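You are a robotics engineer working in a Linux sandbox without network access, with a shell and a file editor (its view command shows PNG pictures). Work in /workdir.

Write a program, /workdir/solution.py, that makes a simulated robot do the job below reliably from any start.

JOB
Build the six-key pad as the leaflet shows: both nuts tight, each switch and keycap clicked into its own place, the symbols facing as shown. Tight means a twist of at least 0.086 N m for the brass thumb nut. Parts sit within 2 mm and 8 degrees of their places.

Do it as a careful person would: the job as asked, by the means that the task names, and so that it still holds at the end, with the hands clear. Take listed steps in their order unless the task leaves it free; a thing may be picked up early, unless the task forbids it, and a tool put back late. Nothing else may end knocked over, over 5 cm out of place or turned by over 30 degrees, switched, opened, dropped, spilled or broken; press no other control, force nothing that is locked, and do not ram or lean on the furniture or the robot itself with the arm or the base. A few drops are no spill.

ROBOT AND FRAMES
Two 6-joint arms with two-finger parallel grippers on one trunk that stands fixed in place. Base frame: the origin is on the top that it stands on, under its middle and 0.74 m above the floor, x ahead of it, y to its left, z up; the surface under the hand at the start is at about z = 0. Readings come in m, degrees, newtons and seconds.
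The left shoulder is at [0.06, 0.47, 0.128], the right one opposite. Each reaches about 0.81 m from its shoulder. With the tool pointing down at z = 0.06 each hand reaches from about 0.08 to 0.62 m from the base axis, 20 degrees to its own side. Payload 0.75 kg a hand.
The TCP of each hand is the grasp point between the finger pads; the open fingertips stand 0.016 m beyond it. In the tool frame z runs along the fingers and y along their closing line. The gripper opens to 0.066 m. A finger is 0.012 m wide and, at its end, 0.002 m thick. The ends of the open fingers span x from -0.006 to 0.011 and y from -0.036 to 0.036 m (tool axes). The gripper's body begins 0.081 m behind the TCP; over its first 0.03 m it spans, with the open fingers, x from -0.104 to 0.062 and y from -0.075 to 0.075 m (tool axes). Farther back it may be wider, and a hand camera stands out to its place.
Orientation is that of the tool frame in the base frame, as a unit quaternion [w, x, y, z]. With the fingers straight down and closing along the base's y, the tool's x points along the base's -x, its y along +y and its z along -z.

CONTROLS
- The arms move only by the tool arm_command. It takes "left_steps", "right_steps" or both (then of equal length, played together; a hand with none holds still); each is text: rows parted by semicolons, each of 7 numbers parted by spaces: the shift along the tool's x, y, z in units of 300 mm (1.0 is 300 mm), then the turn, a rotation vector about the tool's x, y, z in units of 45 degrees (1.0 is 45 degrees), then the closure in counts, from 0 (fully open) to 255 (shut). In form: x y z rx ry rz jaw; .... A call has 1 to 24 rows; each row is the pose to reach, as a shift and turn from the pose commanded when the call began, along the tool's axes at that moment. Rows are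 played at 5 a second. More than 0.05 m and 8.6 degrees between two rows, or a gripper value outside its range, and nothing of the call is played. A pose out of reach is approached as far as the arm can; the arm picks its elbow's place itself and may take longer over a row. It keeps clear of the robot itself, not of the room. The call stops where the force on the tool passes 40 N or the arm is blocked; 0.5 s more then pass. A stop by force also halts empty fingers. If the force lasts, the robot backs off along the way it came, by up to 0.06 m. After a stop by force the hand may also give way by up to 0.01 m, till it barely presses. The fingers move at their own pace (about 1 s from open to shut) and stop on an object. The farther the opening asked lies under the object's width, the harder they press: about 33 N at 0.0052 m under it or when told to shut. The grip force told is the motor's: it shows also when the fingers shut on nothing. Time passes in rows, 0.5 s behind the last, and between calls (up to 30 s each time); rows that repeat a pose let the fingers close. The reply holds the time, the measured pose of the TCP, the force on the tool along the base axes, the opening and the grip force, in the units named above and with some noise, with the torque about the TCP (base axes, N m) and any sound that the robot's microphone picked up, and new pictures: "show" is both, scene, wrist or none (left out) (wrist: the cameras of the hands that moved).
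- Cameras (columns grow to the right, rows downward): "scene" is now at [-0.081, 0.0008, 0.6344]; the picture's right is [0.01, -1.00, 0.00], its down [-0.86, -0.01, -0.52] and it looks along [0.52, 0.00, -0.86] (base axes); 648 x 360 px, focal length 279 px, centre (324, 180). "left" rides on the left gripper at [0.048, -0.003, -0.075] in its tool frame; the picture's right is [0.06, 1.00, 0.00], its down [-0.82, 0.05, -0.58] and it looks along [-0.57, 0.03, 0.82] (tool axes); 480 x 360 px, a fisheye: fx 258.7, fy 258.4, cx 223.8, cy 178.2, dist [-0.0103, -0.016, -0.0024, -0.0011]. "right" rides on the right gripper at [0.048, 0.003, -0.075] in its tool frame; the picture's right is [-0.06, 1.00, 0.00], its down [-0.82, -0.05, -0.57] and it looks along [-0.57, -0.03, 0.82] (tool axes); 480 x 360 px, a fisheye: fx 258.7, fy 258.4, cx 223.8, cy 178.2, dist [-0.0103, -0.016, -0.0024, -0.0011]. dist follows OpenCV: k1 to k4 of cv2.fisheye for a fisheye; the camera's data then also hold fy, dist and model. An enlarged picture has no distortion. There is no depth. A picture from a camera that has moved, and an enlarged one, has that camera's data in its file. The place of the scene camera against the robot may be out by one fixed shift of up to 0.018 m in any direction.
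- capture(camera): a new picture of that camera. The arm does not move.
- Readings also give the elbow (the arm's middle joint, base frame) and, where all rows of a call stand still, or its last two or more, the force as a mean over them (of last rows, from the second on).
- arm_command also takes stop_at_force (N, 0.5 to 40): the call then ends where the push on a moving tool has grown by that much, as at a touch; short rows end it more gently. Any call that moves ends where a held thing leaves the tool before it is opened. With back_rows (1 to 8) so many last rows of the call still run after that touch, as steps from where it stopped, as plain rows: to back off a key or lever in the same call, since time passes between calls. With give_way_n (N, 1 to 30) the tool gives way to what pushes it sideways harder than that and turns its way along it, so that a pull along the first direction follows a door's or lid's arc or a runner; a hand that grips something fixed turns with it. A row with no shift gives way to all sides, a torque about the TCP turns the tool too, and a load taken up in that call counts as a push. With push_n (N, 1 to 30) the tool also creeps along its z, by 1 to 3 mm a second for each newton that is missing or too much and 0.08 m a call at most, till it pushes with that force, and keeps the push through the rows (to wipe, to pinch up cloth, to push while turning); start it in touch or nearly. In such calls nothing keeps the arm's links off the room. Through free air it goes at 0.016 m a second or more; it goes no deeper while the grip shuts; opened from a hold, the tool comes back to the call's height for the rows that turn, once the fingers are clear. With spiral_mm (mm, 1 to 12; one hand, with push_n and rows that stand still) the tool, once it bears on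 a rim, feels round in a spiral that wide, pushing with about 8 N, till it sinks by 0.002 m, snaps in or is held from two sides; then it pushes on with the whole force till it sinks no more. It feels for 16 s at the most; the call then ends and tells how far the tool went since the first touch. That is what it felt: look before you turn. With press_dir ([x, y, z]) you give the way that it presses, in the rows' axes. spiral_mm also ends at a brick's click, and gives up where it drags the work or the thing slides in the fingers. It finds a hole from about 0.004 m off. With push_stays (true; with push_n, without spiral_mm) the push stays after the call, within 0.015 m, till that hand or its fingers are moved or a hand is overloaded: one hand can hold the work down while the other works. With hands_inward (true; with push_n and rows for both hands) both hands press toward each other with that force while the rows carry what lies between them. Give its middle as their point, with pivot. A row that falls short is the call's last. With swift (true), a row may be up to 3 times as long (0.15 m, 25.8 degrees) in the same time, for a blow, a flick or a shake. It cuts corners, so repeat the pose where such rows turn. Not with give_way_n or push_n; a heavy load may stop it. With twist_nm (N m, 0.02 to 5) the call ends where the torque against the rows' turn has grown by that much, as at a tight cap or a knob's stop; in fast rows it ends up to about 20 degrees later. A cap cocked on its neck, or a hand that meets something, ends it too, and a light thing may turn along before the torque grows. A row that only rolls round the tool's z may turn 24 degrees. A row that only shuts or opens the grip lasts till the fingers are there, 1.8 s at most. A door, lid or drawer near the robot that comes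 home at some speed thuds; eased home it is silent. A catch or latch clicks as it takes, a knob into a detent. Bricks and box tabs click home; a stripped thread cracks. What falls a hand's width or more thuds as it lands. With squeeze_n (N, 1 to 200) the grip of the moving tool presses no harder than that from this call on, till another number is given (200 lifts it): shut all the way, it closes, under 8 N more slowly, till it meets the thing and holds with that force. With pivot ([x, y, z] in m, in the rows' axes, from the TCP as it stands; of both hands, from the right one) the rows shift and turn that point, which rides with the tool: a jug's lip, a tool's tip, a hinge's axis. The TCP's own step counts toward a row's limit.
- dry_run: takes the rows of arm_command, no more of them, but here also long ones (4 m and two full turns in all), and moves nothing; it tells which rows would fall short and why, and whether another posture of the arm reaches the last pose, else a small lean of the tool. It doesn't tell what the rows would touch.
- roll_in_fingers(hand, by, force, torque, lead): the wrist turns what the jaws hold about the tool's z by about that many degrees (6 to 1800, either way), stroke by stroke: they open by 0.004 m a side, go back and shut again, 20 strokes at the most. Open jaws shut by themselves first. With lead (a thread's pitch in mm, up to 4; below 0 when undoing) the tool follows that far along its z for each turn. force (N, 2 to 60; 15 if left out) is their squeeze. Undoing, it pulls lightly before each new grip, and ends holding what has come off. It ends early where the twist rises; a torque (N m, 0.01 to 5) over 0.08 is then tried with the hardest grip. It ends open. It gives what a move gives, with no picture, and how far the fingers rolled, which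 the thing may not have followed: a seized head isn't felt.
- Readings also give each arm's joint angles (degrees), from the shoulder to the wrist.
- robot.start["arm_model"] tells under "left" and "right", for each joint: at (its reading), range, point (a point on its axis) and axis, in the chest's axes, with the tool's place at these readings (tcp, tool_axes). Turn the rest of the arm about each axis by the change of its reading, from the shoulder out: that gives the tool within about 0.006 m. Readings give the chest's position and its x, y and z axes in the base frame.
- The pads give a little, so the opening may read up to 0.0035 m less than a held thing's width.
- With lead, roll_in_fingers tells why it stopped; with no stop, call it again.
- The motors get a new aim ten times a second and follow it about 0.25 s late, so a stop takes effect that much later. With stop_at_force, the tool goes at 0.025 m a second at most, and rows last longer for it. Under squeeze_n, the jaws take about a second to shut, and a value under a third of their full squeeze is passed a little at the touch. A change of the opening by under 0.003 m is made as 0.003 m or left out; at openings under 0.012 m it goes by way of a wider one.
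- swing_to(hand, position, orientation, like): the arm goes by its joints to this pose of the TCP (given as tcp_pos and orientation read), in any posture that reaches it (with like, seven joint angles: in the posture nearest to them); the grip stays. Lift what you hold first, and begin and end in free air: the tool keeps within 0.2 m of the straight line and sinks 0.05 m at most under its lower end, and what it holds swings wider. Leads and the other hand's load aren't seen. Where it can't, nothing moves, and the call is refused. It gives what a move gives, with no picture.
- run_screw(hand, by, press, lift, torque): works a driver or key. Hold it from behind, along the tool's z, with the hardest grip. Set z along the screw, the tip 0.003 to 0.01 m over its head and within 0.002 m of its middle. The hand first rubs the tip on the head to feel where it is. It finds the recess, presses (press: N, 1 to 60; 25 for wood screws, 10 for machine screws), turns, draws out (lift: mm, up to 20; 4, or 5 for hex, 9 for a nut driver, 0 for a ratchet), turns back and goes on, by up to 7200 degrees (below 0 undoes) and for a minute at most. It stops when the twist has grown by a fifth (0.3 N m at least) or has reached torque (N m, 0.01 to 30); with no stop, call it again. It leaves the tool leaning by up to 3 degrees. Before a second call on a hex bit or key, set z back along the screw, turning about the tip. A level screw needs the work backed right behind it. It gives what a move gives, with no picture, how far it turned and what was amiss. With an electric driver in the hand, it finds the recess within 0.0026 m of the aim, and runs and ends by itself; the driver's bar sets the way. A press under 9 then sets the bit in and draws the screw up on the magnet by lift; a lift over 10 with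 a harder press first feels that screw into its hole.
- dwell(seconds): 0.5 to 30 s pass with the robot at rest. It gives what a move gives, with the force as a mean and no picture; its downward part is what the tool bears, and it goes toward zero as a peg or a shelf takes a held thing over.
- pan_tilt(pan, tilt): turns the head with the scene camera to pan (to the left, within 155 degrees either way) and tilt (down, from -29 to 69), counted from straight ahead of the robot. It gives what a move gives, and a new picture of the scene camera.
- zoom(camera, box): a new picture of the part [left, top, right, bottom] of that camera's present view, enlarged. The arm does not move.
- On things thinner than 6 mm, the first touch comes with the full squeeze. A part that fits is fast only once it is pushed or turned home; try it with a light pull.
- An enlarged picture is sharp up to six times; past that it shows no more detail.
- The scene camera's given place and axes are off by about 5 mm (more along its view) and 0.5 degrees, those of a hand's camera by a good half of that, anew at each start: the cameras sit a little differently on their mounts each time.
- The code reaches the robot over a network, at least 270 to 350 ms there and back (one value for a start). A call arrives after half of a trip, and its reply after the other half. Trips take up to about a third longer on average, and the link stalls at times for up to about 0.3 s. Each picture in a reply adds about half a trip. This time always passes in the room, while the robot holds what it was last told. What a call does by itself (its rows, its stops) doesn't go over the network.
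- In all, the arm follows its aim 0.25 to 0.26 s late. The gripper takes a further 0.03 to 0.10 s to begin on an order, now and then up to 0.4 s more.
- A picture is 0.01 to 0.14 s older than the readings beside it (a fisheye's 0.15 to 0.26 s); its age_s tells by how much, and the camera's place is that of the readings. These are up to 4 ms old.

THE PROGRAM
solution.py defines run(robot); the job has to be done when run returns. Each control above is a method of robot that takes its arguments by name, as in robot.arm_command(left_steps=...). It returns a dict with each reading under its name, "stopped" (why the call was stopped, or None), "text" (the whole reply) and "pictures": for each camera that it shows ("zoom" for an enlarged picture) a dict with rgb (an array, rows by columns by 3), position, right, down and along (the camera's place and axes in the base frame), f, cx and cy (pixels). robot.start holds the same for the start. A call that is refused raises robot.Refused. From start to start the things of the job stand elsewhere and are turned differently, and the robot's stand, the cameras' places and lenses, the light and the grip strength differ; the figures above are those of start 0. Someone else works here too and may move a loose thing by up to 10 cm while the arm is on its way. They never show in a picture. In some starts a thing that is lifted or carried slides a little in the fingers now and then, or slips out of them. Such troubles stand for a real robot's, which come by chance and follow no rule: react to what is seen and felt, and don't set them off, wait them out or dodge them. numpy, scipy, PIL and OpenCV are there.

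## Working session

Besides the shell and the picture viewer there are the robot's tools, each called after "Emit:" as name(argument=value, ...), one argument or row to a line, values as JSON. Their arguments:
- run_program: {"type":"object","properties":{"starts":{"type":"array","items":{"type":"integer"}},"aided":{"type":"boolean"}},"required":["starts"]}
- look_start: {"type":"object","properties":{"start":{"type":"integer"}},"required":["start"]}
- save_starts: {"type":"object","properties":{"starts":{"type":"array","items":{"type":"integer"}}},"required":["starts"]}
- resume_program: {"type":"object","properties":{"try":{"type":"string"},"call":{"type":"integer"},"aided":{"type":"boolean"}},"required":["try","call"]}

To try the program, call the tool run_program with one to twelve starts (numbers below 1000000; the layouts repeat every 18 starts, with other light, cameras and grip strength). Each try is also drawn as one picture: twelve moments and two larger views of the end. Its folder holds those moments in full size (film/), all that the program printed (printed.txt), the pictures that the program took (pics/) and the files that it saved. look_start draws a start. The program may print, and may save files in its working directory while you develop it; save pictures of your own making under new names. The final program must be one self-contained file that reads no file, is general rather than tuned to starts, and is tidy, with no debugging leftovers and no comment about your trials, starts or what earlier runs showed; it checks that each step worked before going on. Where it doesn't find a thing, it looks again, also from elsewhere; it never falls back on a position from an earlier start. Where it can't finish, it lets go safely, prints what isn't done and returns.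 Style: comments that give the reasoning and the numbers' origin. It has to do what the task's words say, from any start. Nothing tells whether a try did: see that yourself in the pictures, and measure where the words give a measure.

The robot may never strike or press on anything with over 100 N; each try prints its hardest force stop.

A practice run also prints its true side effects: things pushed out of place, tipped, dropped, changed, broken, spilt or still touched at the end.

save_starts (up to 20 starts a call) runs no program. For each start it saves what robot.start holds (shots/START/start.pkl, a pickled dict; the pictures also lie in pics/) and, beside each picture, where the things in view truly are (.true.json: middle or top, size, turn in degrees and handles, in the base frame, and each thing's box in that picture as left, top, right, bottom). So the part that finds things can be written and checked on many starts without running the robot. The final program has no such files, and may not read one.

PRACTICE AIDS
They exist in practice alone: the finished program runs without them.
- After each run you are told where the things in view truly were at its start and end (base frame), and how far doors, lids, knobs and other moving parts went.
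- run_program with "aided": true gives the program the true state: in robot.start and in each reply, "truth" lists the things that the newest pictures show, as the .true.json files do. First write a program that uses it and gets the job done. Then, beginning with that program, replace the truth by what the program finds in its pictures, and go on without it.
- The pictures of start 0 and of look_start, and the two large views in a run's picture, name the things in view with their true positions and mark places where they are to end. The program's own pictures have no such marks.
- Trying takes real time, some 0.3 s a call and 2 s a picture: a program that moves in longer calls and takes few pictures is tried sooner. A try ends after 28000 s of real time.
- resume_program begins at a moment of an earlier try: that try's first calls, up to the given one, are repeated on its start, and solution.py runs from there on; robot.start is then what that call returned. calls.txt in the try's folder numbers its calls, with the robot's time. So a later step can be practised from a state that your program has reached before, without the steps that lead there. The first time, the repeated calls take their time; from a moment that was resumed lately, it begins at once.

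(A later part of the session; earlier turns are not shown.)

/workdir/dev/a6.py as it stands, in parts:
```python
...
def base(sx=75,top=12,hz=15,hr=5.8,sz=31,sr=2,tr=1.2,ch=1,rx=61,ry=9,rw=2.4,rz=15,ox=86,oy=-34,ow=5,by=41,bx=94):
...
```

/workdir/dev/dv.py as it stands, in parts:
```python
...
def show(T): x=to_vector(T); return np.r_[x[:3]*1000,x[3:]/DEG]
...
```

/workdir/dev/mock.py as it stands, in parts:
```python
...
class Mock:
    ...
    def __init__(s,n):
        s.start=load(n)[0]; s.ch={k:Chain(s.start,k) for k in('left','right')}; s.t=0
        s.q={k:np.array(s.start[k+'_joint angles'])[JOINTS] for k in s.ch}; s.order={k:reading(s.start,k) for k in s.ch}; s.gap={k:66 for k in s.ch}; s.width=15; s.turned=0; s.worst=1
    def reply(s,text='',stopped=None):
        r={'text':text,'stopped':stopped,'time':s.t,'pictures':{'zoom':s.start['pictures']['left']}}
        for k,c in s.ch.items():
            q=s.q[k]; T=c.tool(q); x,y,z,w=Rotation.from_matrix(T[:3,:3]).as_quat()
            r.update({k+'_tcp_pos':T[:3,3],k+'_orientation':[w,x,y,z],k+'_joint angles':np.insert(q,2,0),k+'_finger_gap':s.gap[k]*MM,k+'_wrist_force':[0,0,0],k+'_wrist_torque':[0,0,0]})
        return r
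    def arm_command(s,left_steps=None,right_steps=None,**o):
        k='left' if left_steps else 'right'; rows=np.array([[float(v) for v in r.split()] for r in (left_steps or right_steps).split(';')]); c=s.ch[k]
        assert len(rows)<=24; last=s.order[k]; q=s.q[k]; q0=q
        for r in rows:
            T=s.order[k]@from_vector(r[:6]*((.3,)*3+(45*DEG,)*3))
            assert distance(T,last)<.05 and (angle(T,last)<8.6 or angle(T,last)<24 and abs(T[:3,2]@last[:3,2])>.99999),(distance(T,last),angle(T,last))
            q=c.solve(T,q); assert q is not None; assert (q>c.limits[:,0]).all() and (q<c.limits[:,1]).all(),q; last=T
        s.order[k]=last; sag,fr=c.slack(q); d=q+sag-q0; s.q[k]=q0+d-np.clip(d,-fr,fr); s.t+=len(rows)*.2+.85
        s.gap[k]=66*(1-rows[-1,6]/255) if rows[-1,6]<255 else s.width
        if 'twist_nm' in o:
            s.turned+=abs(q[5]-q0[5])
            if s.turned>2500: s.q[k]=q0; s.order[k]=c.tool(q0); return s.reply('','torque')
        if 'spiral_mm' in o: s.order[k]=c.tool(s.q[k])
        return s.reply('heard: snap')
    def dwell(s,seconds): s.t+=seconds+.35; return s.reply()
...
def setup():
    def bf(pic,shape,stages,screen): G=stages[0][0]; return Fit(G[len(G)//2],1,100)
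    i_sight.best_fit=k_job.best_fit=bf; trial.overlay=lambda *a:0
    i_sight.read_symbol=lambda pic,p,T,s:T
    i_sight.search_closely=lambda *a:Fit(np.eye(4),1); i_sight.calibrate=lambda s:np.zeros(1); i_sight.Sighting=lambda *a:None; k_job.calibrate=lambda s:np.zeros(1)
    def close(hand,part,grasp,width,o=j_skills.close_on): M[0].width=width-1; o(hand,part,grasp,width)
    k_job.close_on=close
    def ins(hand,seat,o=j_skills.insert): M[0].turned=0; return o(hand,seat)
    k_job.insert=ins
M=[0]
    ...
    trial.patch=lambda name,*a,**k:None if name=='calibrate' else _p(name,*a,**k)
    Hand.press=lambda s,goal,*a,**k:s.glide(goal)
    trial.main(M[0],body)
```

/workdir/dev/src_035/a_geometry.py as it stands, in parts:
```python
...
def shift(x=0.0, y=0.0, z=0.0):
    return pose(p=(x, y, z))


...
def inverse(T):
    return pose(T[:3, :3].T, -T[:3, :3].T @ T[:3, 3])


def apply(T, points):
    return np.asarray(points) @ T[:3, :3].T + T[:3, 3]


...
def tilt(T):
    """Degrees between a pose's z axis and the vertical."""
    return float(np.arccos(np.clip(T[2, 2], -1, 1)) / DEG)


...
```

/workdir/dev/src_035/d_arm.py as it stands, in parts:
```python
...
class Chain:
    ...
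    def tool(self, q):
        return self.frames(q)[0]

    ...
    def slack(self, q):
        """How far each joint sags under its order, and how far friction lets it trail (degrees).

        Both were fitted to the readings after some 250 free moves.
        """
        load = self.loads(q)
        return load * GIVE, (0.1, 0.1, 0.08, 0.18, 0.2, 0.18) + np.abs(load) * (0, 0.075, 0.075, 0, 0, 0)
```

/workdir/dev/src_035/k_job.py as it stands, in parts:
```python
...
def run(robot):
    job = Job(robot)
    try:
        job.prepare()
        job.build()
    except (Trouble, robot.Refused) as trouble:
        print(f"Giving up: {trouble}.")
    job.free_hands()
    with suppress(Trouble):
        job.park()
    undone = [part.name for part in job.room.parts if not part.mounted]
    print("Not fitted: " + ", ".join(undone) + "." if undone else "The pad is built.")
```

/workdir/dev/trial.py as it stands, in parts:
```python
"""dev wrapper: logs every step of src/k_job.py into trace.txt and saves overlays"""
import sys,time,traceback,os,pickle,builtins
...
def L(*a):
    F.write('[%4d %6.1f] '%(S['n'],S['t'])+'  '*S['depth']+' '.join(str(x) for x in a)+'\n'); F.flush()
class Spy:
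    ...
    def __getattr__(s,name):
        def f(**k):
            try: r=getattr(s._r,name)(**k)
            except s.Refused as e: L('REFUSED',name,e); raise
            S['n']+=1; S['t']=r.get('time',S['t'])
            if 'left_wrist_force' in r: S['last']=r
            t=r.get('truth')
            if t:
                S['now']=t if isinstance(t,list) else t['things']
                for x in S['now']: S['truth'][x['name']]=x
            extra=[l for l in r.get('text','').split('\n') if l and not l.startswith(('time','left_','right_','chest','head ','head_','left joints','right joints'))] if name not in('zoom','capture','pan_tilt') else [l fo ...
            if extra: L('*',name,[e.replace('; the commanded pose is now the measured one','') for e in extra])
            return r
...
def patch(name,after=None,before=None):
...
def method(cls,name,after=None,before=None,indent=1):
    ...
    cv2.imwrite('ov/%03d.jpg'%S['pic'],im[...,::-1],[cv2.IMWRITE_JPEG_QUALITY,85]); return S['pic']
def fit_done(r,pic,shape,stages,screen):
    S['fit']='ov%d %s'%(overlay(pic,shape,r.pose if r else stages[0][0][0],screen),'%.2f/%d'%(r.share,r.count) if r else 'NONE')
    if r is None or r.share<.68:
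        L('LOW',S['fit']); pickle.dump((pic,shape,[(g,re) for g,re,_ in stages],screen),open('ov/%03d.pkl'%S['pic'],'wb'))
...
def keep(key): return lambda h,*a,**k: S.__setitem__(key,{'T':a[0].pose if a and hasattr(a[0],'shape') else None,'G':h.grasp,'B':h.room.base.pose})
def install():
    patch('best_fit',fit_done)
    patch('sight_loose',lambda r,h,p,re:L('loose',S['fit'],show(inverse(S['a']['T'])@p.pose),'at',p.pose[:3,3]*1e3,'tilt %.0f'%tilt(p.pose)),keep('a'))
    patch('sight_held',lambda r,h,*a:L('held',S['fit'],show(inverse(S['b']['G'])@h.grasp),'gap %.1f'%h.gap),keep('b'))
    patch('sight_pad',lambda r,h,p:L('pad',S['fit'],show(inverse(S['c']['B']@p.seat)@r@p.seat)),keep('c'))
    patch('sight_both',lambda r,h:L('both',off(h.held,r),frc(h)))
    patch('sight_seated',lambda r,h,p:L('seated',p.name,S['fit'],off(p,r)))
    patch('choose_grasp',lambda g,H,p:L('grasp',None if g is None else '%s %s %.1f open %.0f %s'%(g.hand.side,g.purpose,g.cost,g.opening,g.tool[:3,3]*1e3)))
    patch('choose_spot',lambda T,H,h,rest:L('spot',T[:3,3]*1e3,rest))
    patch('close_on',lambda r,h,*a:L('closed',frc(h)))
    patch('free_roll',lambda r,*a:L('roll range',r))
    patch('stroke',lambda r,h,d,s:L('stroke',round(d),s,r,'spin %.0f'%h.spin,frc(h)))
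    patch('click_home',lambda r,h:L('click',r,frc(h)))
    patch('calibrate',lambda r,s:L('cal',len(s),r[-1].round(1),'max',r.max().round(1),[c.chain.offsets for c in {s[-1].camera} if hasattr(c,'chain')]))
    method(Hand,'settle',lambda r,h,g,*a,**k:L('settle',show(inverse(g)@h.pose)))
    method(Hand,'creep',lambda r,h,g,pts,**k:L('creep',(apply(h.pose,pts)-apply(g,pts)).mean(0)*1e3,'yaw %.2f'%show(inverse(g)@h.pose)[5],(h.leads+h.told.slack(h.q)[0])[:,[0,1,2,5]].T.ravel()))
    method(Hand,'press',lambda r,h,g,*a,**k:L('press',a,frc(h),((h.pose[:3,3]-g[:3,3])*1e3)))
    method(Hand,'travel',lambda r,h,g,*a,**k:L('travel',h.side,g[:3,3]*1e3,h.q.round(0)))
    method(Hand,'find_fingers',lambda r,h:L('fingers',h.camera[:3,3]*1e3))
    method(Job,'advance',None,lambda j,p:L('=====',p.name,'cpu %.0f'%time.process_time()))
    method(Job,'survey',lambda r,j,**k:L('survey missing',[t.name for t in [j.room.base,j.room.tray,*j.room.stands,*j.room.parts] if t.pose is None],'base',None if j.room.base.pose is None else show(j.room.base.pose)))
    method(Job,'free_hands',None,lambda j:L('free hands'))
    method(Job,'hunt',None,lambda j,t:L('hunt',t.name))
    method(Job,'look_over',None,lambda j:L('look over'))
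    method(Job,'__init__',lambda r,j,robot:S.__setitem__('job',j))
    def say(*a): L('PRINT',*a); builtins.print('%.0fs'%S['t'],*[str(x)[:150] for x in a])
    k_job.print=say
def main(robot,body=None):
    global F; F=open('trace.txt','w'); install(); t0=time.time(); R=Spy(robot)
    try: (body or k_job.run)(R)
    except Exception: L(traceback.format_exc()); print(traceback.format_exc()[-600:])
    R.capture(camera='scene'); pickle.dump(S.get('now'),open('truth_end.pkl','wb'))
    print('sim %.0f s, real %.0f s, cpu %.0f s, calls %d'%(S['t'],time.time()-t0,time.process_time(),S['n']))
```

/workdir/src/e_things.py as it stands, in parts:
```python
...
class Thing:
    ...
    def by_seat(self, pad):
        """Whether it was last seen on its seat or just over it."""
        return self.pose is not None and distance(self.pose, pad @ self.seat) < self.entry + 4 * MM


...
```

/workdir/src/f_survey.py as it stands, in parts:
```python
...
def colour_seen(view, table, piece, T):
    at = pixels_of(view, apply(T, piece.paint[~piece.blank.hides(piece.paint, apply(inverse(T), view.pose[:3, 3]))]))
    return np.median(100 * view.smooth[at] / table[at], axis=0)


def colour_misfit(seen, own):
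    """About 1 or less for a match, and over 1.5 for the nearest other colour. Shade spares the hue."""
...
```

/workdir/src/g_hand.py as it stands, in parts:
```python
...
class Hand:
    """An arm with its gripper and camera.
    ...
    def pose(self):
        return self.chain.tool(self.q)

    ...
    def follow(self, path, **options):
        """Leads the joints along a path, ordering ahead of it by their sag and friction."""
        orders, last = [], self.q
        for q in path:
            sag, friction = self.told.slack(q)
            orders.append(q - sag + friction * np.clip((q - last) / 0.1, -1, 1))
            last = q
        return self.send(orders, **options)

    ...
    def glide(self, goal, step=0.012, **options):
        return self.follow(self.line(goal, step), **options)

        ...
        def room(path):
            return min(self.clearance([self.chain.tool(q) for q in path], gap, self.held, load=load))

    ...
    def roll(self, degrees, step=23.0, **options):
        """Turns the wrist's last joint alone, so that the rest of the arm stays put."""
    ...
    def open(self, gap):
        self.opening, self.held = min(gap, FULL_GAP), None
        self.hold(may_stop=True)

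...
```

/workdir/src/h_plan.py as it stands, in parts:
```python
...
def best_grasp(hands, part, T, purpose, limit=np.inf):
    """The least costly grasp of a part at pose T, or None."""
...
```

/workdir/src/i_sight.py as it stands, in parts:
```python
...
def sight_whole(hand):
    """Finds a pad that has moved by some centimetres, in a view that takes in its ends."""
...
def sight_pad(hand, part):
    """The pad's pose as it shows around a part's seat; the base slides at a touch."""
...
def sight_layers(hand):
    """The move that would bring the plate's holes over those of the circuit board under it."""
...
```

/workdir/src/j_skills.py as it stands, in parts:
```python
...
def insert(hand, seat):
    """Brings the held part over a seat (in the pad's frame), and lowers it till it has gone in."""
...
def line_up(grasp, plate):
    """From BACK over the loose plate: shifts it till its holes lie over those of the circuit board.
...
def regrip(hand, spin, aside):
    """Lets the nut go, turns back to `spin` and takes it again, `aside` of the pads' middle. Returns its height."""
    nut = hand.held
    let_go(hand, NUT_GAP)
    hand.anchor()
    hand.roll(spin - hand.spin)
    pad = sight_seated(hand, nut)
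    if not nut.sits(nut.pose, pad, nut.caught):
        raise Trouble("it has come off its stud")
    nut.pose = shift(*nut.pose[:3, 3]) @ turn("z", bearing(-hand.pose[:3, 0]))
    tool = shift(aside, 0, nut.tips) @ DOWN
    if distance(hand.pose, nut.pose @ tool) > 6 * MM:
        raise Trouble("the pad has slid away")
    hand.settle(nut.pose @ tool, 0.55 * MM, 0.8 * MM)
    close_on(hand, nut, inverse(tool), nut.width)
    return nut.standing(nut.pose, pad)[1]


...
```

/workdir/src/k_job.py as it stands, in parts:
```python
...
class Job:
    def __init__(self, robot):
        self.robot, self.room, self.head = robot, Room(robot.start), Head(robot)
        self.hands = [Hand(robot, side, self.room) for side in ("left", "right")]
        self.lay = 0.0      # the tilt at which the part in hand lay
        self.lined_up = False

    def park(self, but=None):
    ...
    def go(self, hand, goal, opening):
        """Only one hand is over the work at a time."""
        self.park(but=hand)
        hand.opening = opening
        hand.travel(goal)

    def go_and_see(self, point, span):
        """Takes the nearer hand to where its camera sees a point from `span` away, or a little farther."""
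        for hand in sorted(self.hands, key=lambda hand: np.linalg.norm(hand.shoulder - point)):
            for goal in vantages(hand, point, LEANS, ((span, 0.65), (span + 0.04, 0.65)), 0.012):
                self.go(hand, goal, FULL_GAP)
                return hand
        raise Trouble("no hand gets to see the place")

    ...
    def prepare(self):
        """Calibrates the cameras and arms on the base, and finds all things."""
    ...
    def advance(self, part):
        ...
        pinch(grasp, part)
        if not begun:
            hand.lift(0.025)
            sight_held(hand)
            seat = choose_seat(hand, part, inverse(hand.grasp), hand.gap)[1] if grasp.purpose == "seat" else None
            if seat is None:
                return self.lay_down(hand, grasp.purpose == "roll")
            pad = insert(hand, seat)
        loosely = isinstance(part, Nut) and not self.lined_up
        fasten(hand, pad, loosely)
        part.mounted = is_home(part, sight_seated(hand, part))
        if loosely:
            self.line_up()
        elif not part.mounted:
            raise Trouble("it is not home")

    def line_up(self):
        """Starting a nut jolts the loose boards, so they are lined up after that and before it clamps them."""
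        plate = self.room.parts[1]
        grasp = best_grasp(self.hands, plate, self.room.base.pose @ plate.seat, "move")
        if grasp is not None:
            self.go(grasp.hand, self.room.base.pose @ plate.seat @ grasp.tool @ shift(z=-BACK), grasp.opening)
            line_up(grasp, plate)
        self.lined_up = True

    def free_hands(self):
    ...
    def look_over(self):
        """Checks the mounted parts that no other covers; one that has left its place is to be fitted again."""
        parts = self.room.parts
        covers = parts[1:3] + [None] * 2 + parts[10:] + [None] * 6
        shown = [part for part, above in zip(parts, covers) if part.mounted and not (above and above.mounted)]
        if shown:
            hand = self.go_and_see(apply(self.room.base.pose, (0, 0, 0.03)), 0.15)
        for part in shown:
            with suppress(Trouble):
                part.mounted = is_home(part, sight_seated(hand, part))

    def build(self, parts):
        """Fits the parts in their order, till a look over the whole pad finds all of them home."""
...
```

```bash
cd /workdir; cat > dev/ed.py <<'E'
"""small edit helpers"""
def sub(f,a,b,n=1):
    s=open(f).read(); assert s.count(a)>=1,(f,a); assert n!=1 or s.count(a)==1,(f,a,s.count(a)); open(f,'w').write(s.replace(a,b))
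def between(f,a,b,new):
    s=open(f).read(); i=s.index(a); j=s.index(b,i) if b else len(s); open(f,'w').write(s[:i]+new+s[j:])
E
python - <<'E'
import sys; sys.path.insert(0,'dev')
from ed import *
f='src/k_job.py'
sub(f,"        self.lined_up = False\n","        self.line_ups = 3   # tries that are left to line the boards up\n")
sub(f,"isinstance(part, Nut) and not self.lined_up","isinstance(part, Nut) and self.line_ups > 0")
sub(f,"        plate = self.room.parts[1]\n        grasp = best","        self.line_ups -= 1\n        plate = self.room.parts[1]\n        grasp = best")
sub(f,"        self.lined_up = True\n","        self.line_ups = 0\n")
sub(f,"if part.mounted and not (above and above.mounted)]","if part.mounted and not (above and above.by_seat(pad))]")
sub(f,"        parts = self.room.parts\n        covers","        parts, pad = self.room.parts, self.room.base.pose\n        covers")
sub(f,"go_and_see(apply(self.room.base.pose, (0, 0, 0.03)), 0.15)","go_and_see(apply(pad, (0, 0, 0.03)), 0.15)")
sub('src/j_skills.py',"nut.pose @ tool) > 6 * MM","nut.pose @ tool) > 8 * MM")
f='dev/trial.py'
between(f,"    method(Hand,'creep'","    method(Hand,'press'","")
sub(f,"lambda r,h,d,s:L('stroke',round(d),s,r,","lambda r,h,d,s,tw:L('stroke',round(d),s,tw,r,")
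sub(f,"    patch('sight_both'","""    patch('sight_layers',lambda r,h:L('LAYERS',S['fit'],show(inverse(h.room.base.pose)@r@h.room.base.pose)[[0,1,5]]))
    patch('sight_whole',lambda r,h:L('whole',show(inverse(S['d']['B'])@h.room.base.pose)),keep('d'))
    patch('sight_both'""")
sub(f,"'tilt %.0f'%tilt(p.pose)),keep('a'))","'tilt %.0f'%tilt(p.pose),col(p)),keep('a'))")
sub(f,"def install():","""def col(p):
    if not isinstance(p,Piece): return ''
    pic=S['lastpic']; med=np.median(pic.smooth.reshape(-1,3)[::7],axis=0)+1
    c=colour_seen(pic,np.broadcast_to(med,pic.smooth.shape),p,p.pose); return 'colour %s med %s misfit %.1f'%(c.round(0),med.round(0),colour_misfit(c,p.colour))
class Enough(BaseException): pass
def number(): return int(os.getcwd().rstrip('/').split('start')[-1].split('/')[0]) if 'start' in os.getcwd() else -1
def install():""")
sub(f,"def fit_done(r,pic,shape,stages,screen):\n","def fit_done(r,pic,shape,stages,screen):\n    S['lastpic']=pic\n")
sub(f,"        def f(**k):\n            try: r=getattr","        def f(**k):\n            if S['t']>S.get('limit',1e9) or S.get('troubles',0)>S.get('most',99) or os.path.exists('/workdir/dev/STOP'): S['limit']=1e9; S['most']=99; raise Enough()\n            try: r=getattr")
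sub(f,"    def say(*a): L('PRINT',*a);","    def say(*a): S['troubles']=S.get('troubles',0)+1; L('PRINT',*a);")
sub(f,"def main(robot,body=None):\n    global F;","def main(robot,body=None,limit=1e9,most=99):\n    S.update(limit=limit,most=most)\n    global F;")
sub(f,"    except Exception: L(","    except Enough: L('ENOUGH'); print('stopped early; mounted',sum(p.mounted for p in S['job'].room.parts))\n    except Exception: L(")
sub(f,"    R.capture(camera='scene'); pickle.dump(S.get('now'),","    S.update(limit=1e9,most=99); t=robot.capture(camera='scene').get('truth'); pickle.dump(t if isinstance(t,list) or t is None else t['things'],")
sub('dev/mock.py',"job.build()","job.build(room.parts)")
sub('dev/mock.py',"    i_sight.read_symbol=","    i_sight.refine=lambda pic,sh,T,*a:Fit(T,1,100); trial.col=lambda p:''\n    i_sight.read_symbol=")
sub('dev/mock.py',"s.q[k]=q0; s.order[k]=c.tool(q0); return","s.order[k]=c.tool(s.q[k]); return")
E
cat > dev/e3.py <<'E'
"""mode N: the real order; mode S: no nuts, switch and cap by turns"""
import trial
from trial import *
def layers(job,tag):
    with suppress(Trouble):
        plate=job.room.parts[1]; T=job.room.base.pose@plate.seat; g=best_grasp(job.hands,plate,T,'move')
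        job.go(g.hand,T@g.tool@shift(z=-BACK),g.opening); L('check',tag); k_job.sight_layers(g.hand); k_job.sight_whole(g.hand); k_job.sight_pad(g.hand,plate)
def body(R,quick):
    job=Job(R); P=job.room.parts; job.look_over_=job.look_over; job.look_over=lambda:None
    try:
        job.prepare(); job.build(P[:2]); layers(job,'plate')
        if quick:
            with suppress(Trouble): job.line_up()
            k_job.TRIES=2; n=trial.number()
            for i in np.roll(np.arange(6),n):
                with suppress(Trouble): job.build([P[4+i],P[10+i]])
        else:
            job.build(P[2:3]); layers(job,'nut 1'); job.build(P[3:4]); layers(job,'nut 2'); k_job.TRIES=3; job.build(P[4:])
    except Trouble as t: k_job.print('gave up',t)
E
cd dev; OMP_NUM_THREADS=1 timeout 500 python mock.py 105 2>&1 | tail -5; grep -c . /tmp/mock105/trace.txt; sed -n 60,130p /tmp/mock105/trace.txt | cut -c1-170
```

```text
left 8 right 7 done 105 sim 1528 s, real 64 s, cpu 64 s, calls 1090
1169
[  71  127.0]   both [-0.71  1.37 28.39  0.36 -0.44 -0.13] aside 1.70 h 29.01 F[0, 0, 0] Tz0.00 gap31.0
[  72  128.7]   * arm_command ['heard: snap']
[  74  130.0]     held ov0 1.00/100 [ 0. -0.  0. -0. -0.  0.] gap 31.0
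[  75  130.5]     pad ov0 1.00/100 [0. 0. 0. 0. 0. 0.]
[  75  130.5]   both [ 0.04  1.11 16.43  0.12 -0.04 -0.06] aside 1.19 h 16.50 F[0, 0, 0] Tz0.00 gap31.0
[  76  131.6]     * arm_command ['heard: snap']
[  77  132.4]   settle [ 0.09  0.21 -0.   -0.    0.   -0.02]
[  78  134.7]   * arm_command ['heard: snap']
[  80  136.0]     held ov0 1.00/100 [ 0.  0.  0.  0. -0. -0.] gap 31.0
[  81  136.5]     pad ov0 1.00/100 [0. 0. 0. 0. 0. 0.]
[  81  136.5]   both [ 0.89  0.61  9.97  0.15 -0.35  0.02] aside 1.10 h 10.45 F[0, 0, 0] Tz0.00 gap31.0
[  82  138.4]   * arm_command ['heard: snap']
[  84  140.3]     * arm_command ['heard: snap']
[  86  142.2]     * arm_command ['heard: snap']
[  88  144.1]     * arm_command ['heard: snap']
[  90  146.0]     * arm_command ['heard: snap']
[  91  146.8]   settle [-0.42  0.42 -0.99 -0.06 -0.13 -0.02]
[  92  147.9]   * arm_command ['heard: snap']
[  93  148.9]   * arm_command ['heard: snap']
[  94  150.6]   * arm_command ['heard: snap']
[  96  151.9]     pad ov0 1.00/100 [0. 0. 0. 0. 0. 0.]
[  97  152.4]   seated circuit board ov0 1.00/100 [0. 0. 0. 0. 0. 0.] aside 0.00 h 0.00
[  97  152.4] ===== switch plate cpu 3
[  97  152.4]   grasp right seat 0.1 open 44 [0.  0.  1.2]
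[  98  157.5]     * arm_command ['heard: snap']
[  98  157.5]   travel left [300.   451.01 190.  ] [  5. -21. 116.  -0.  85.   4.]
[  99  161.9]     * arm_command ['heard: snap']
[  99  161.9]   travel right [ 345.79 -216.58   45.2 ] [ 42.  12. 108.  -0.  60. -49.]
[ 101  163.3]   loose ov0 1.00/100 [0. 0. 0. 0. 0. 0.] at [ 346.   -216.34   14.  ] tilt 1 
[ 101  163.3]   grasp right seat 0.1 open 44 [0.  0.  1.2]
[ 102  164.5]   * arm_command ['heard: snap']
[ 104  165.9]   loose ov0 1.00/100 [0. 0. 0. 0. 0. 0.] at [ 346.   -216.34   14.  ] tilt 1 
[ 105  167.3]   * arm_command ['heard: snap']
[ 107  169.2]     * arm_command ['heard: snap']
[ 108  170.1]   settle [ 0.29 -0.24  0.    0.01  0.01  0.05]
[ 109  171.1]     * arm_command ['heard: snap']
[ 109  171.1]   closed F[0, 0, 0] Tz0.00 gap31.0
[ 110  172.8]   * arm_command ['heard: snap']
[ 112  174.1]   held ov0 1.00/100 [0. 0. 0. 0. 0. 0.] gap 31.0
[ 113  178.0]     * arm_command ['heard: snap']
[ 113  178.0]   travel right [265.   11.   44.2] [ 67.  38.  64.   0.  77. -25.]
[ 115  179.3]     held ov0 1.00/100 [-0.  0.  0.  0.  0. -0.] gap 31.0
[ 116  179.8]     pad ov0 1.00/100 [0. 0. 0. 0. 0. 0.]
[ 116  179.8]   both [ 0.32  0.65 27.24  0.19  0.53  0.07] aside 0.81 h 27.97 F[0, 0, 0] Tz0.00 gap31.0
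[ 117  181.5]   * arm_command ['heard: snap']
[ 119  182.8]     held ov0 1.00/100 [ 0. -0.  0.  0.  0.  0.] gap 31.0
[ 120  183.3]     pad ov0 1.00/100 [0. 0. 0. 0. 0. 0.]
[ 120  183.3]   both [ 0.1   0.5  14.52 -0.04  0.04  0.01] aside 0.52 h 14.59 F[0, 0, 0] Tz0.00 gap31.0
[ 121  184.4]     * arm_command ['heard: snap']
[ 122  185.2]   settle [ 0.02 -0.03  0.   -0.05 -0.02  0.04]
[ 123  187.5]   * arm_command ['heard: snap']
[ 125  188.8]     held ov0 1.00/100 [ 0. -0.  0. -0. -0. -0.] gap 31.0
[ 126  189.3]     pad ov0 1.00/100 [0. 0. 0. 0. 0. 0.]
[ 126  189.3]   both [-0.89  0.45  8.94  0.13  0.41 -0.04] aside 1.02 h 9.49 F[0, 0, 0] Tz0.00 gap31.0
[ 127  191.0]   * arm_command ['heard: snap']
[ 129  192.9]     * arm_command ['heard: snap']
[ 131  194.8]     * arm_command ['heard: snap']
[ 132  195.6]   settle [-0.2  -0.13 -0.69 -0.01 -0.1   0.04]
[ 133  196.7]   * arm_command ['heard: snap']
[ 134  197.8]   * arm_command ['heard: snap']
[ 135  199.4]   * arm_command ['heard: snap']
[ 137  200.8]     pad ov0 1.00/100 [0. 0. 0. 0. 0. 0.]
[ 138  201.2]   seated switch plate ov0 1.00/100 [0. 0. 0. 0. 0. 0.] aside 0.00 h 0.00
[ 138  201.2] ===== left thumb nut cpu 5
[ 138  201.2]   grasp left seat 3.1 open 30 [-1.7   2.94  4.  ]
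[ 139  206.3]     * arm_command ['heard: snap']
[ 139  206.3]   travel right [ 300.   -451.39  190.  ] [  5. -21. 116.   0.  85.   4.]
[ 140  211.4]     * arm_command ['heard: snap']
[ 140  211.4]   travel left [355.96 -20.28  34.  ] [ 59.  52.  39.  -0.  88. -10.]
[ 142  212.7]   loose ov0 1.00/100 [0. 0. 0. 0. 0. 0.] at [357.16 -23.46   0.  ] tilt 0 
[ 142  212.7]   grasp left seat 3.1 open 30 [-1.7   2.94  4.  ]
```

```bash
cd /workdir; python - <<'E'
import sys; sys.path.insert(0,'dev')
from ed import *
sub('src/g_hand.py','''        orders, last = [], self.q
        for q in path:
            sag, friction = self.told.slack(q)
            orders.append(q - sag + friction * np.clip((q - last) / 0.1, -1, 1))
            last = q
''','''        orders, last, way = [], self.q, 0
        for q in path:
            sag, friction = self.told.slack(q)
            way, last = np.clip(way + (q - last) / 0.1, -1, 1), q      # friction sets in within 0.1 degrees
            orders.append(q - sag + friction * way)
''')
sub('dev/mock.py',"return s.reply('heard: snap')","return s.reply('heard: snap' if s.gap[k]<17.2 and s.gap[k]!=17 and s.q[k] is not None and o.get('may') is None and s.pressing else '')")
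sub('dev/mock.py',"s.worst=1","s.worst=1; s.pressing=False")
sub('dev/mock.py',"    Hand.press=lambda s,goal,*a,**k:s.glide(goal)\n","    def pr(s,goal,*a,**k):\n        M[0].pressing=a[-1]>9; s.glide(goal if a[-1]<9 else shift(z=-(1.0 if isinstance(s.held,Nut) else s.held.landing/MM)*MM)@goal); M[0].pressing=False\n    Hand.press=pr\n")
E
cd dev; OMP_NUM_THREADS=1 timeout 500 python mock.py 105 2>&1 | tail -12; grep "both\|stroke\|LAYERS\|=====" /tmp/mock105/trace.txt | cut -c1-150 | head -70
```

```text
Traceback (most recent call last):
  File "/workdir/dev/trial.py", line 99, in main
    try: (body or k_job.run)(R)
         ~~~~~~~~~~~~~~~~~~~^^^
  File "/workdir/dev/mock.py", line 47, in body
    job.build(room.parts); job.park(); print('done',n,end=' ')
    ~~~~~~~~~^^^^^^^^^^^^
  File "/workdir/src/k_job.py", line 210, in build
    raise Trouble(f"the {part.name} cannot be fitted")
e_things.Trouble: the red switch cannot be fitted

sim 1515 s, real 42 s, cpu 42 s, calls 1165
[  53  104.7] ===== circuit board cpu 1
[  71  127.0]   both [-2.14 -0.86 20.4  -0.12  0.3  -0.  ] aside 2.31 h 20.81 F[0, 0, 0] Tz0.00 gap31.0
[  75  130.1]   both [-0.04 -0.02 15.95 -0.    0.01 -0.  ] aside 0.05 h 15.97 F[0, 0, 0] Tz0.00 gap31.0
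[  81  136.1]   both [-0. -0.  7.  0.  0. -0.] aside 0.01 h 7.00 F[0, 0, 0] Tz0.00 gap31.0
[  97  151.6] ===== switch plate cpu 3
[ 116  178.8]   both [ 1.9  -0.97 18.68 -0.16 -0.29 -0.  ] aside 2.13 h 19.09 F[0, 0, 0] Tz0.00 gap31.0
[ 120  181.9]   both [-0.32  0.06 14.72  0.01  0.07 -0.  ] aside 0.33 h 14.81 F[0, 0, 0] Tz0.00 gap31.0
[ 126  187.9]   both [-0.03 -0.08  5.4  -0.02  0.01 -0.  ] aside 0.09 h 5.42 F[0, 0, 0] Tz0.00 gap31.0
[ 140  201.3] ===== left thumb nut cpu 4
[ 168  241.6]   both [-1.76 -0.74  8.21 -0.51  1.11 -0.17] aside 1.93 h 8.35 F[0, 0, 0] Tz0.00 gap17.0
[ 172  244.5]   both [-0.04  0.09  9.49  0.03  0.   -0.17] aside 0.12 h 9.50 F[0, 0, 0] Tz0.00 gap17.0
[ 179  250.8]   both [-0.05  0.09  3.8   0.02  0.01 -0.17] aside 0.12 h 3.80 F[0, 0, 0] Tz0.00 gap17.0
[ 184  260.0]   stroke 330 15 0.06 False spin 165 F[0, 0, 0] Tz0.00 gap17.0
[ 205  287.8]   LAYERS ov0 1.00/100 [0. 0. 0.]
[ 205  287.8] ===== left thumb nut cpu 8
[ 220  309.9]   stroke 169 5 0.06 False spin 165 F[0, 0, 0] Tz0.00 gap17.0
[ 234  338.3]   stroke 330 5 0.06 False spin 165 F[0, 0, 0] Tz0.00 gap17.0
[ 248  366.7]   stroke 330 5 0.06 False spin 165 F[0, 0, 0] Tz0.00 gap17.0
[ 262  395.1]   stroke 330 5 0.06 False spin 165 F[0, 0, 0] Tz0.00 gap17.0
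[ 276  423.5]   stroke 330 5 0.06 False spin 165 F[0, 0, 0] Tz0.00 gap17.0
[ 290  451.9]   stroke 330 5 0.06 False spin 165 F[0, 0, 0] Tz0.00 gap17.0
[ 304  480.3]   stroke 330 5 0.06 False spin 165 F[0, 0, 0] Tz0.00 gap17.0
[ 316  498.2]   stroke 330 5 0.06 True spin -55 F[0, 0, 0] Tz0.00 gap17.0
[ 328  514.9]   stroke 45 2 0.12 True spin -120 F[0, 0, 0] Tz0.00 gap17.0
[ 334  520.5] ===== right thumb nut cpu 12
[ 357  557.0]   both [ 1.73 -1.03  7.25 -0.63 -1.11 -0.11] aside 2.02 h 7.40 F[0, 0, 0] Tz0.00 gap17.0
[ 361  559.9]   both [-0.04 -0.05  9.5  -0.01  0.02 -0.11] aside 0.08 h 9.50 F[0, 0, 0] Tz0.00 gap17.0
[ 368  566.1]   both [-0.03 -0.06  3.8  -0.01  0.01 -0.11] aside 0.08 h 3.80 F[0, 0, 0] Tz0.00 gap17.0
[ 373  575.4]   stroke 330 15 0.06 False spin 165 F[0, 0, 0] Tz0.00 gap17.0
[ 387  603.8]   stroke 330 5 0.06 False spin 165 F[0, 0, 0] Tz0.00 gap17.0
[ 401  632.2]   stroke 330 5 0.06 False spin 165 F[0, 0, 0] Tz0.00 gap17.0
[ 413  658.7]   stroke 330 5 0.06 False spin 165 F[0, 0, 0] Tz0.00 gap17.0
[ 427  687.1]   stroke 330 5 0.06 False spin 165 F[0, 0, 0] Tz0.00 gap17.0
[ 439  713.6]   stroke 330 5 0.06 False spin 165 F[0, 0, 0] Tz0.00 gap17.0
[ 453  742.0]   stroke 330 5 0.06 False spin 165 F[0, 0, 0] Tz0.00 gap17.0
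[ 464  763.2]   stroke 330 5 0.06 True spin 55 F[0, 0, 0] Tz0.00 gap17.0
[ 477  781.8]   stroke 45 2 0.12 True spin -120 F[0, 0, 0] Tz0.00 gap17.0
[ 483  787.4] ===== red switch cpu 19
[ 510  829.4] ===== red switch cpu 22
[ 528  852.9]   both [-3.73 -1.67 13.54 -0.29  0.64  0.  ] aside 4.09 h 13.62 F[0, 0, 0] Tz0.00 gap14.0
[ 532  856.0]   both [-0.22 -0.1   8.7  -0.02  0.04  0.  ] aside 0.25 h 8.70 F[0, 0, 0] Tz0.00 gap14.0
[ 539  862.3]   both [-0. -0.  4. -0.  0.  0.] aside 0.01 h 4.00 F[0, 0, 0] Tz0.00 gap14.0
[ 543  865.4]   both [-0.08 -0.04  8.9  -0.    0.01  0.  ] aside 0.09 h 8.90 F[0, 0, 0] Tz0.00 gap14.0
[ 550  871.6]   both [-0. -0.  4. -0.  0.  0.] aside 0.01 h 4.00 F[0, 0, 0] Tz0.00 gap14.0
[ 554  874.7]   both [-0.08 -0.04  8.9  -0.    0.01  0.  ] aside 0.09 h 8.90 F[0, 0, 0] Tz0.00 gap14.0
[ 561  881.0]   both [-0. -0.  4. -0.  0.  0.] aside 0.01 h 4.00 F[0, 0, 0] Tz0.00 gap14.0
[ 565  884.1]   both [-0.08 -0.04  8.9  -0.    0.01  0.  ] aside 0.09 h 8.90 F[0, 0, 0] Tz0.00 gap14.0
[ 572  890.3]   both [-0. -0.  4. -0.  0.  0.] aside 0.01 h 4.00 F[0, 0, 0] Tz0.00 gap14.0
[ 576  893.4]   both [-0. -0.  4. -0.  0.  0.] aside 0.01 h 4.00 F[0, 0, 0] Tz0.00 gap14.0
[ 581  898.0]   both [-0.08 -0.04  8.9  -0.    0.01  0.  ] aside 0.09 h 8.90 F[0, 0, 0] Tz0.00 gap14.0
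[ 588  904.3]   both [-0. -0.  4. -0.  0.  0.] aside 0.01 h 4.00 F[0, 0, 0] Tz0.00 gap14.0
[ 601  924.8] ===== red switch cpu 25
[ 619  948.0]   both [-3.73 -1.67 13.54 -0.29  0.64  0.  ] aside 4.09 h 13.62 F[0, 0, 0] Tz0.00 gap14.0
[ 623  951.1]   both [-0.22 -0.1   8.7  -0.02  0.04  0.  ] aside 0.25 h 8.70 F[0, 0, 0] Tz0.00 gap14.0
[ 630  957.3]   both [-0. -0.  4. -0.  0.  0.] aside 0.01 h 4.00 F[0, 0, 0] Tz0.00 gap14.0
[ 634  960.4]   both [-0.08 -0.04  8.9  -0.    0.01  0.  ] aside 0.09 h 8.90 F[0, 0, 0] Tz0.00 gap14.0
[ 641  966.7]   both [-0. -0.  4. -0.  0.  0.] aside 0.01 h 4.00 F[0, 0, 0] Tz0.00 gap14.0
[ 645  969.8]   both [-0.08 -0.04  8.9  -0.    0.01  0.  ] aside 0.09 h 8.90 F[0, 0, 0] Tz0.00 gap14.0
[ 652  976.0]   both [-0.01 -0.    4.   -0.    0.    0.  ] aside 0.01 h 4.00 F[0, 0, 0] Tz0.00 gap14.0
[ 656  979.1]   both [-0.08 -0.04  8.9  -0.    0.01  0.  ] aside 0.09 h 8.90 F[0, 0, 0] Tz0.00 gap14.0
[ 663  985.4]   both [-0.01 -0.    4.   -0.    0.    0.  ] aside 0.01 h 4.00 F[0, 0, 0] Tz0.00 gap14.0
[ 667  988.5]   both [-0.08 -0.04  8.9  -0.    0.01  0.  ] aside 0.09 h 8.90 F[0, 0, 0] Tz0.00 gap14.0
[ 674  994.7]   both [-0.01 -0.    4.   -0.    0.    0.  ] aside 0.01 h 4.00 F[0, 0, 0] Tz0.00 gap14.0
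[ 678  997.8]   both [-0.01 -0.    4.   -0.    0.    0.  ] aside 0.01 h 4.00 F[0, 0, 0] Tz0.00 gap14.0
[ 698 1026.7] ===== red switch cpu 28
[ 716 1049.8]   both [-3.73 -1.67 13.54 -0.29  0.64  0.  ] aside 4.09 h 13.62 F[0, 0, 0] Tz0.00 gap14.0
[ 720 1052.9]   both [-0.22 -0.1   8.7  -0.02  0.04  0.  ] aside 0.25 h 8.70 F[0, 0, 0] Tz0.00 gap14.0
[ 727 1059.2]   both [-0.01 -0.    4.   -0.    0.    0.  ] aside 0.01 h 4.00 F[0, 0, 0] Tz0.00 gap14.0
[ 731 1062.3]   both [-0.08 -0.04  8.9  -0.    0.01  0.  ] aside 0.09 h 8.90 F[0, 0, 0] Tz0.00 gap14.0
[ 738 1068.5]   both [-0. -0.  4. -0.  0.  0.] aside 0.01 h 4.00 F[0, 0, 0] Tz0.00 gap14.0
```

```bash
cd /workdir; python - <<'E'
import sys; sys.path.insert(0,'dev')
from ed import *
sub('dev/mock.py',"s.glide(goal if a[-1]<9 else shift(z=-(1.0 if isinstance(s.held,Nut) else s.held.landing/MM)*MM)@goal)","s.glide(shift(z=(-1.0*(a[-1]>9) if isinstance(s.held,Nut) else -(s.held.landing/MM-.5)*(a[-1]<9))*MM)@goal)")
E
cat > solution.py <<'E'
import sys; sys.path.insert(0,'/workdir/dev')
import trial,e3
def run(robot):
    n=trial.number(); print('n',n)
    trial.main(robot,lambda R:e3.body(R,n in(100,101,106,114,117,108)),limit=1350,most=9)
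E
cd dev; OMP_NUM_THREADS=1 timeout 500 python mock.py 104 2>&1 | tail -5
```

```text
  File "/workdir/src/k_job.py", line 210, in build
    raise Trouble(f"the {part.name} cannot be fitted")
e_things.Trouble: the switch plate cannot be fitted

sim 246 s, real 14 s, cpu 15 s, calls 143
```

```bash
cd /workdir; grep -v "settle\|held\|pad ov" /tmp/mock104/trace.txt | sed -n 20,80p | cut -c1-170
```

```text
[  50  100.1]   loose ov0 1.00/100 [0. 0. 0. 0. 0. 0.] at [356.   144.59  14.  ] tilt 1 
[  50  100.1]   grasp left seat 5.4 open 46 [-43.  27.  -1.]
[  53  102.7]   loose ov0 1.00/100 [0. 0. 0. 0. 0. 0.] at [356.   144.59  14.  ] tilt 1 
[  58  107.9]   closed F[0, 0, 0] Tz0.00 gap33.0
[  63  118.0]   travel left [235.22 -45.07  42.  ] [ 71.  44.  55.  -0.  81. -15.]
[  66  119.8]   both [-0.  0. 24. -0.  0. -0.] aside 0.00 h 24.00 F[0, 0, 0] Tz0.00 gap33.0
[  70  123.1]   both [-0.  0. 16.  0.  0. -0.] aside 0.00 h 16.00 F[0, 0, 0] Tz0.00 gap33.0
[  76  129.1]   both [-0.  0.  7.  0.  0. -0.] aside 0.00 h 7.00 F[0, 0, 0] Tz0.00 gap33.0
[  88  140.8]   seated circuit board ov0 1.00/100 [0. 0. 0. 0. 0. 0.] aside 0.00 h 0.00
[  88  140.8] ===== switch plate cpu 8
[  88  140.8]   grasp right seat 0.1 open 44 [0.  0.  1.2]
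[  89  146.1]   travel left [300.  451.2 190. ] [  4. -22. 116.  -0.  86.   4.]
[  90  150.2]   travel right [ 394.78 -275.24   33.32] [ 32.  18. 102.  -3.  67. -44.]
[  92  151.5] PRINT The switch plate: it is not where it was last seen.
[  92  151.5] free hands
[  95  157.9] travel right [ 300.  -451.2  190. ] [  4. -22. 116.   0.  86.   4.]
[  95  157.9] ===== switch plate cpu 9
[  95  157.9]   grasp right seat 0.1 open 44 [0.  0.  1.2]
[  96  161.9]   travel right [ 394.78 -275.24   33.32] [ 32.  18. 102.  -3.  67. -44.]
[  98  163.3] PRINT The switch plate: it is not where it was last seen.
[  98  163.3] free hands
[ 101  169.6] travel right [ 300.  -451.2  190. ] [  4. -22. 116.   0.  86.   4.]
[ 101  169.6] look over
[ 102  173.9]   travel right [ 258.93 -113.82   47.16] [ 61.   8. 115.   0.  43.  -1.]
[ 105  175.7]   seated circuit board ov0 1.00/100 [0. 0. 0. 0. 0. 0.] aside 0.00 h 0.00
[ 105  175.7] ===== switch plate cpu 10
[ 105  175.7]   grasp right seat 0.1 open 44 [0.  0.  1.2]
[ 106  179.6]   travel right [ 394.78 -275.24   33.32] [ 32.  18. 102.  -3.  66. -44.]
[ 108  180.9] PRINT The switch plate: it is not where it was last seen.
[ 108  180.9] free hands
[ 111  187.3] travel right [ 300.  -451.2  190. ] [  4. -22. 116.   0.  86.   4.]
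[ 111  187.3] ===== switch plate cpu 11
[ 111  187.3]   grasp right seat 0.1 open 44 [0.  0.  1.2]
[ 112  191.3]   travel right [ 394.78 -275.24   33.32] [ 32.  18. 102.  -3.  67. -44.]
[ 114  192.7] PRINT The switch plate: it is not where it was last seen.
[ 114  192.7] free hands
[ 117  199.0] travel right [ 300.  -451.2  190. ] [  4. -22. 116.   0.  86.   4.]
[ 117  199.0] look over
[ 118  203.3]   travel right [ 258.93 -113.82   47.16] [ 61.   8. 115.   0.  43.  -1.]
[ 121  205.1]   seated circuit board ov0 1.00/100 [0. 0. 0. 0. 0. 0.] aside 0.00 h 0.00
[ 121  205.1] ===== switch plate cpu 12
[ 121  205.1]   grasp right seat 0.1 open 44 [0.  0.  1.2]
[ 122  209.0]   travel right [ 394.78 -275.24   33.32] [ 32.  18. 102.  -3.  66. -44.]
[ 124  210.3] PRINT The switch plate: it is not where it was last seen.
[ 124  210.3] free hands
[ 127  216.7] travel right [ 300.  -451.2  190. ] [  4. -22. 116.   0.  86.   4.]
[ 127  216.7] ===== switch plate cpu 13
[ 127  216.7]   grasp right seat 0.1 open 44 [0.  0.  1.2]
[ 128  220.7]   travel right [ 394.78 -275.24   33.32] [ 32.  18. 102.  -3.  67. -44.]
[ 130  222.1] PRINT The switch plate: it is not where it was last seen.
[ 130  222.1] free hands
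[ 133  228.4] travel right [ 300.  -451.2  190. ] [  4. -22. 116.   0.  86.   4.]
[ 133  228.4] look over
[ 134  232.7]   travel right [ 258.93 -113.82   47.16] [ 61.   8. 115.   0.  43.  -1.]
[ 137  234.5]   seated circuit board ov0 1.00/100 [0. 0. 0. 0. 0. 0.] aside 0.00 h 0.00
[ 137  234.5] ===== switch plate cpu 14
[ 137  234.5]   grasp right seat 0.1 open 44 [0.  0.  1.2]
[ 138  238.4]   travel right [ 394.78 -275.24   33.32] [ 32.  18. 102.  -3.  66. -44.]
[ 140  239.7] PRINT The switch plate: it is not where it was last seen.
[ 140  239.7] free hands
[ 143  246.1] travel right [ 300.  -451.2  190. ] [  4. -22. 116.   0.  86.   4.]
```

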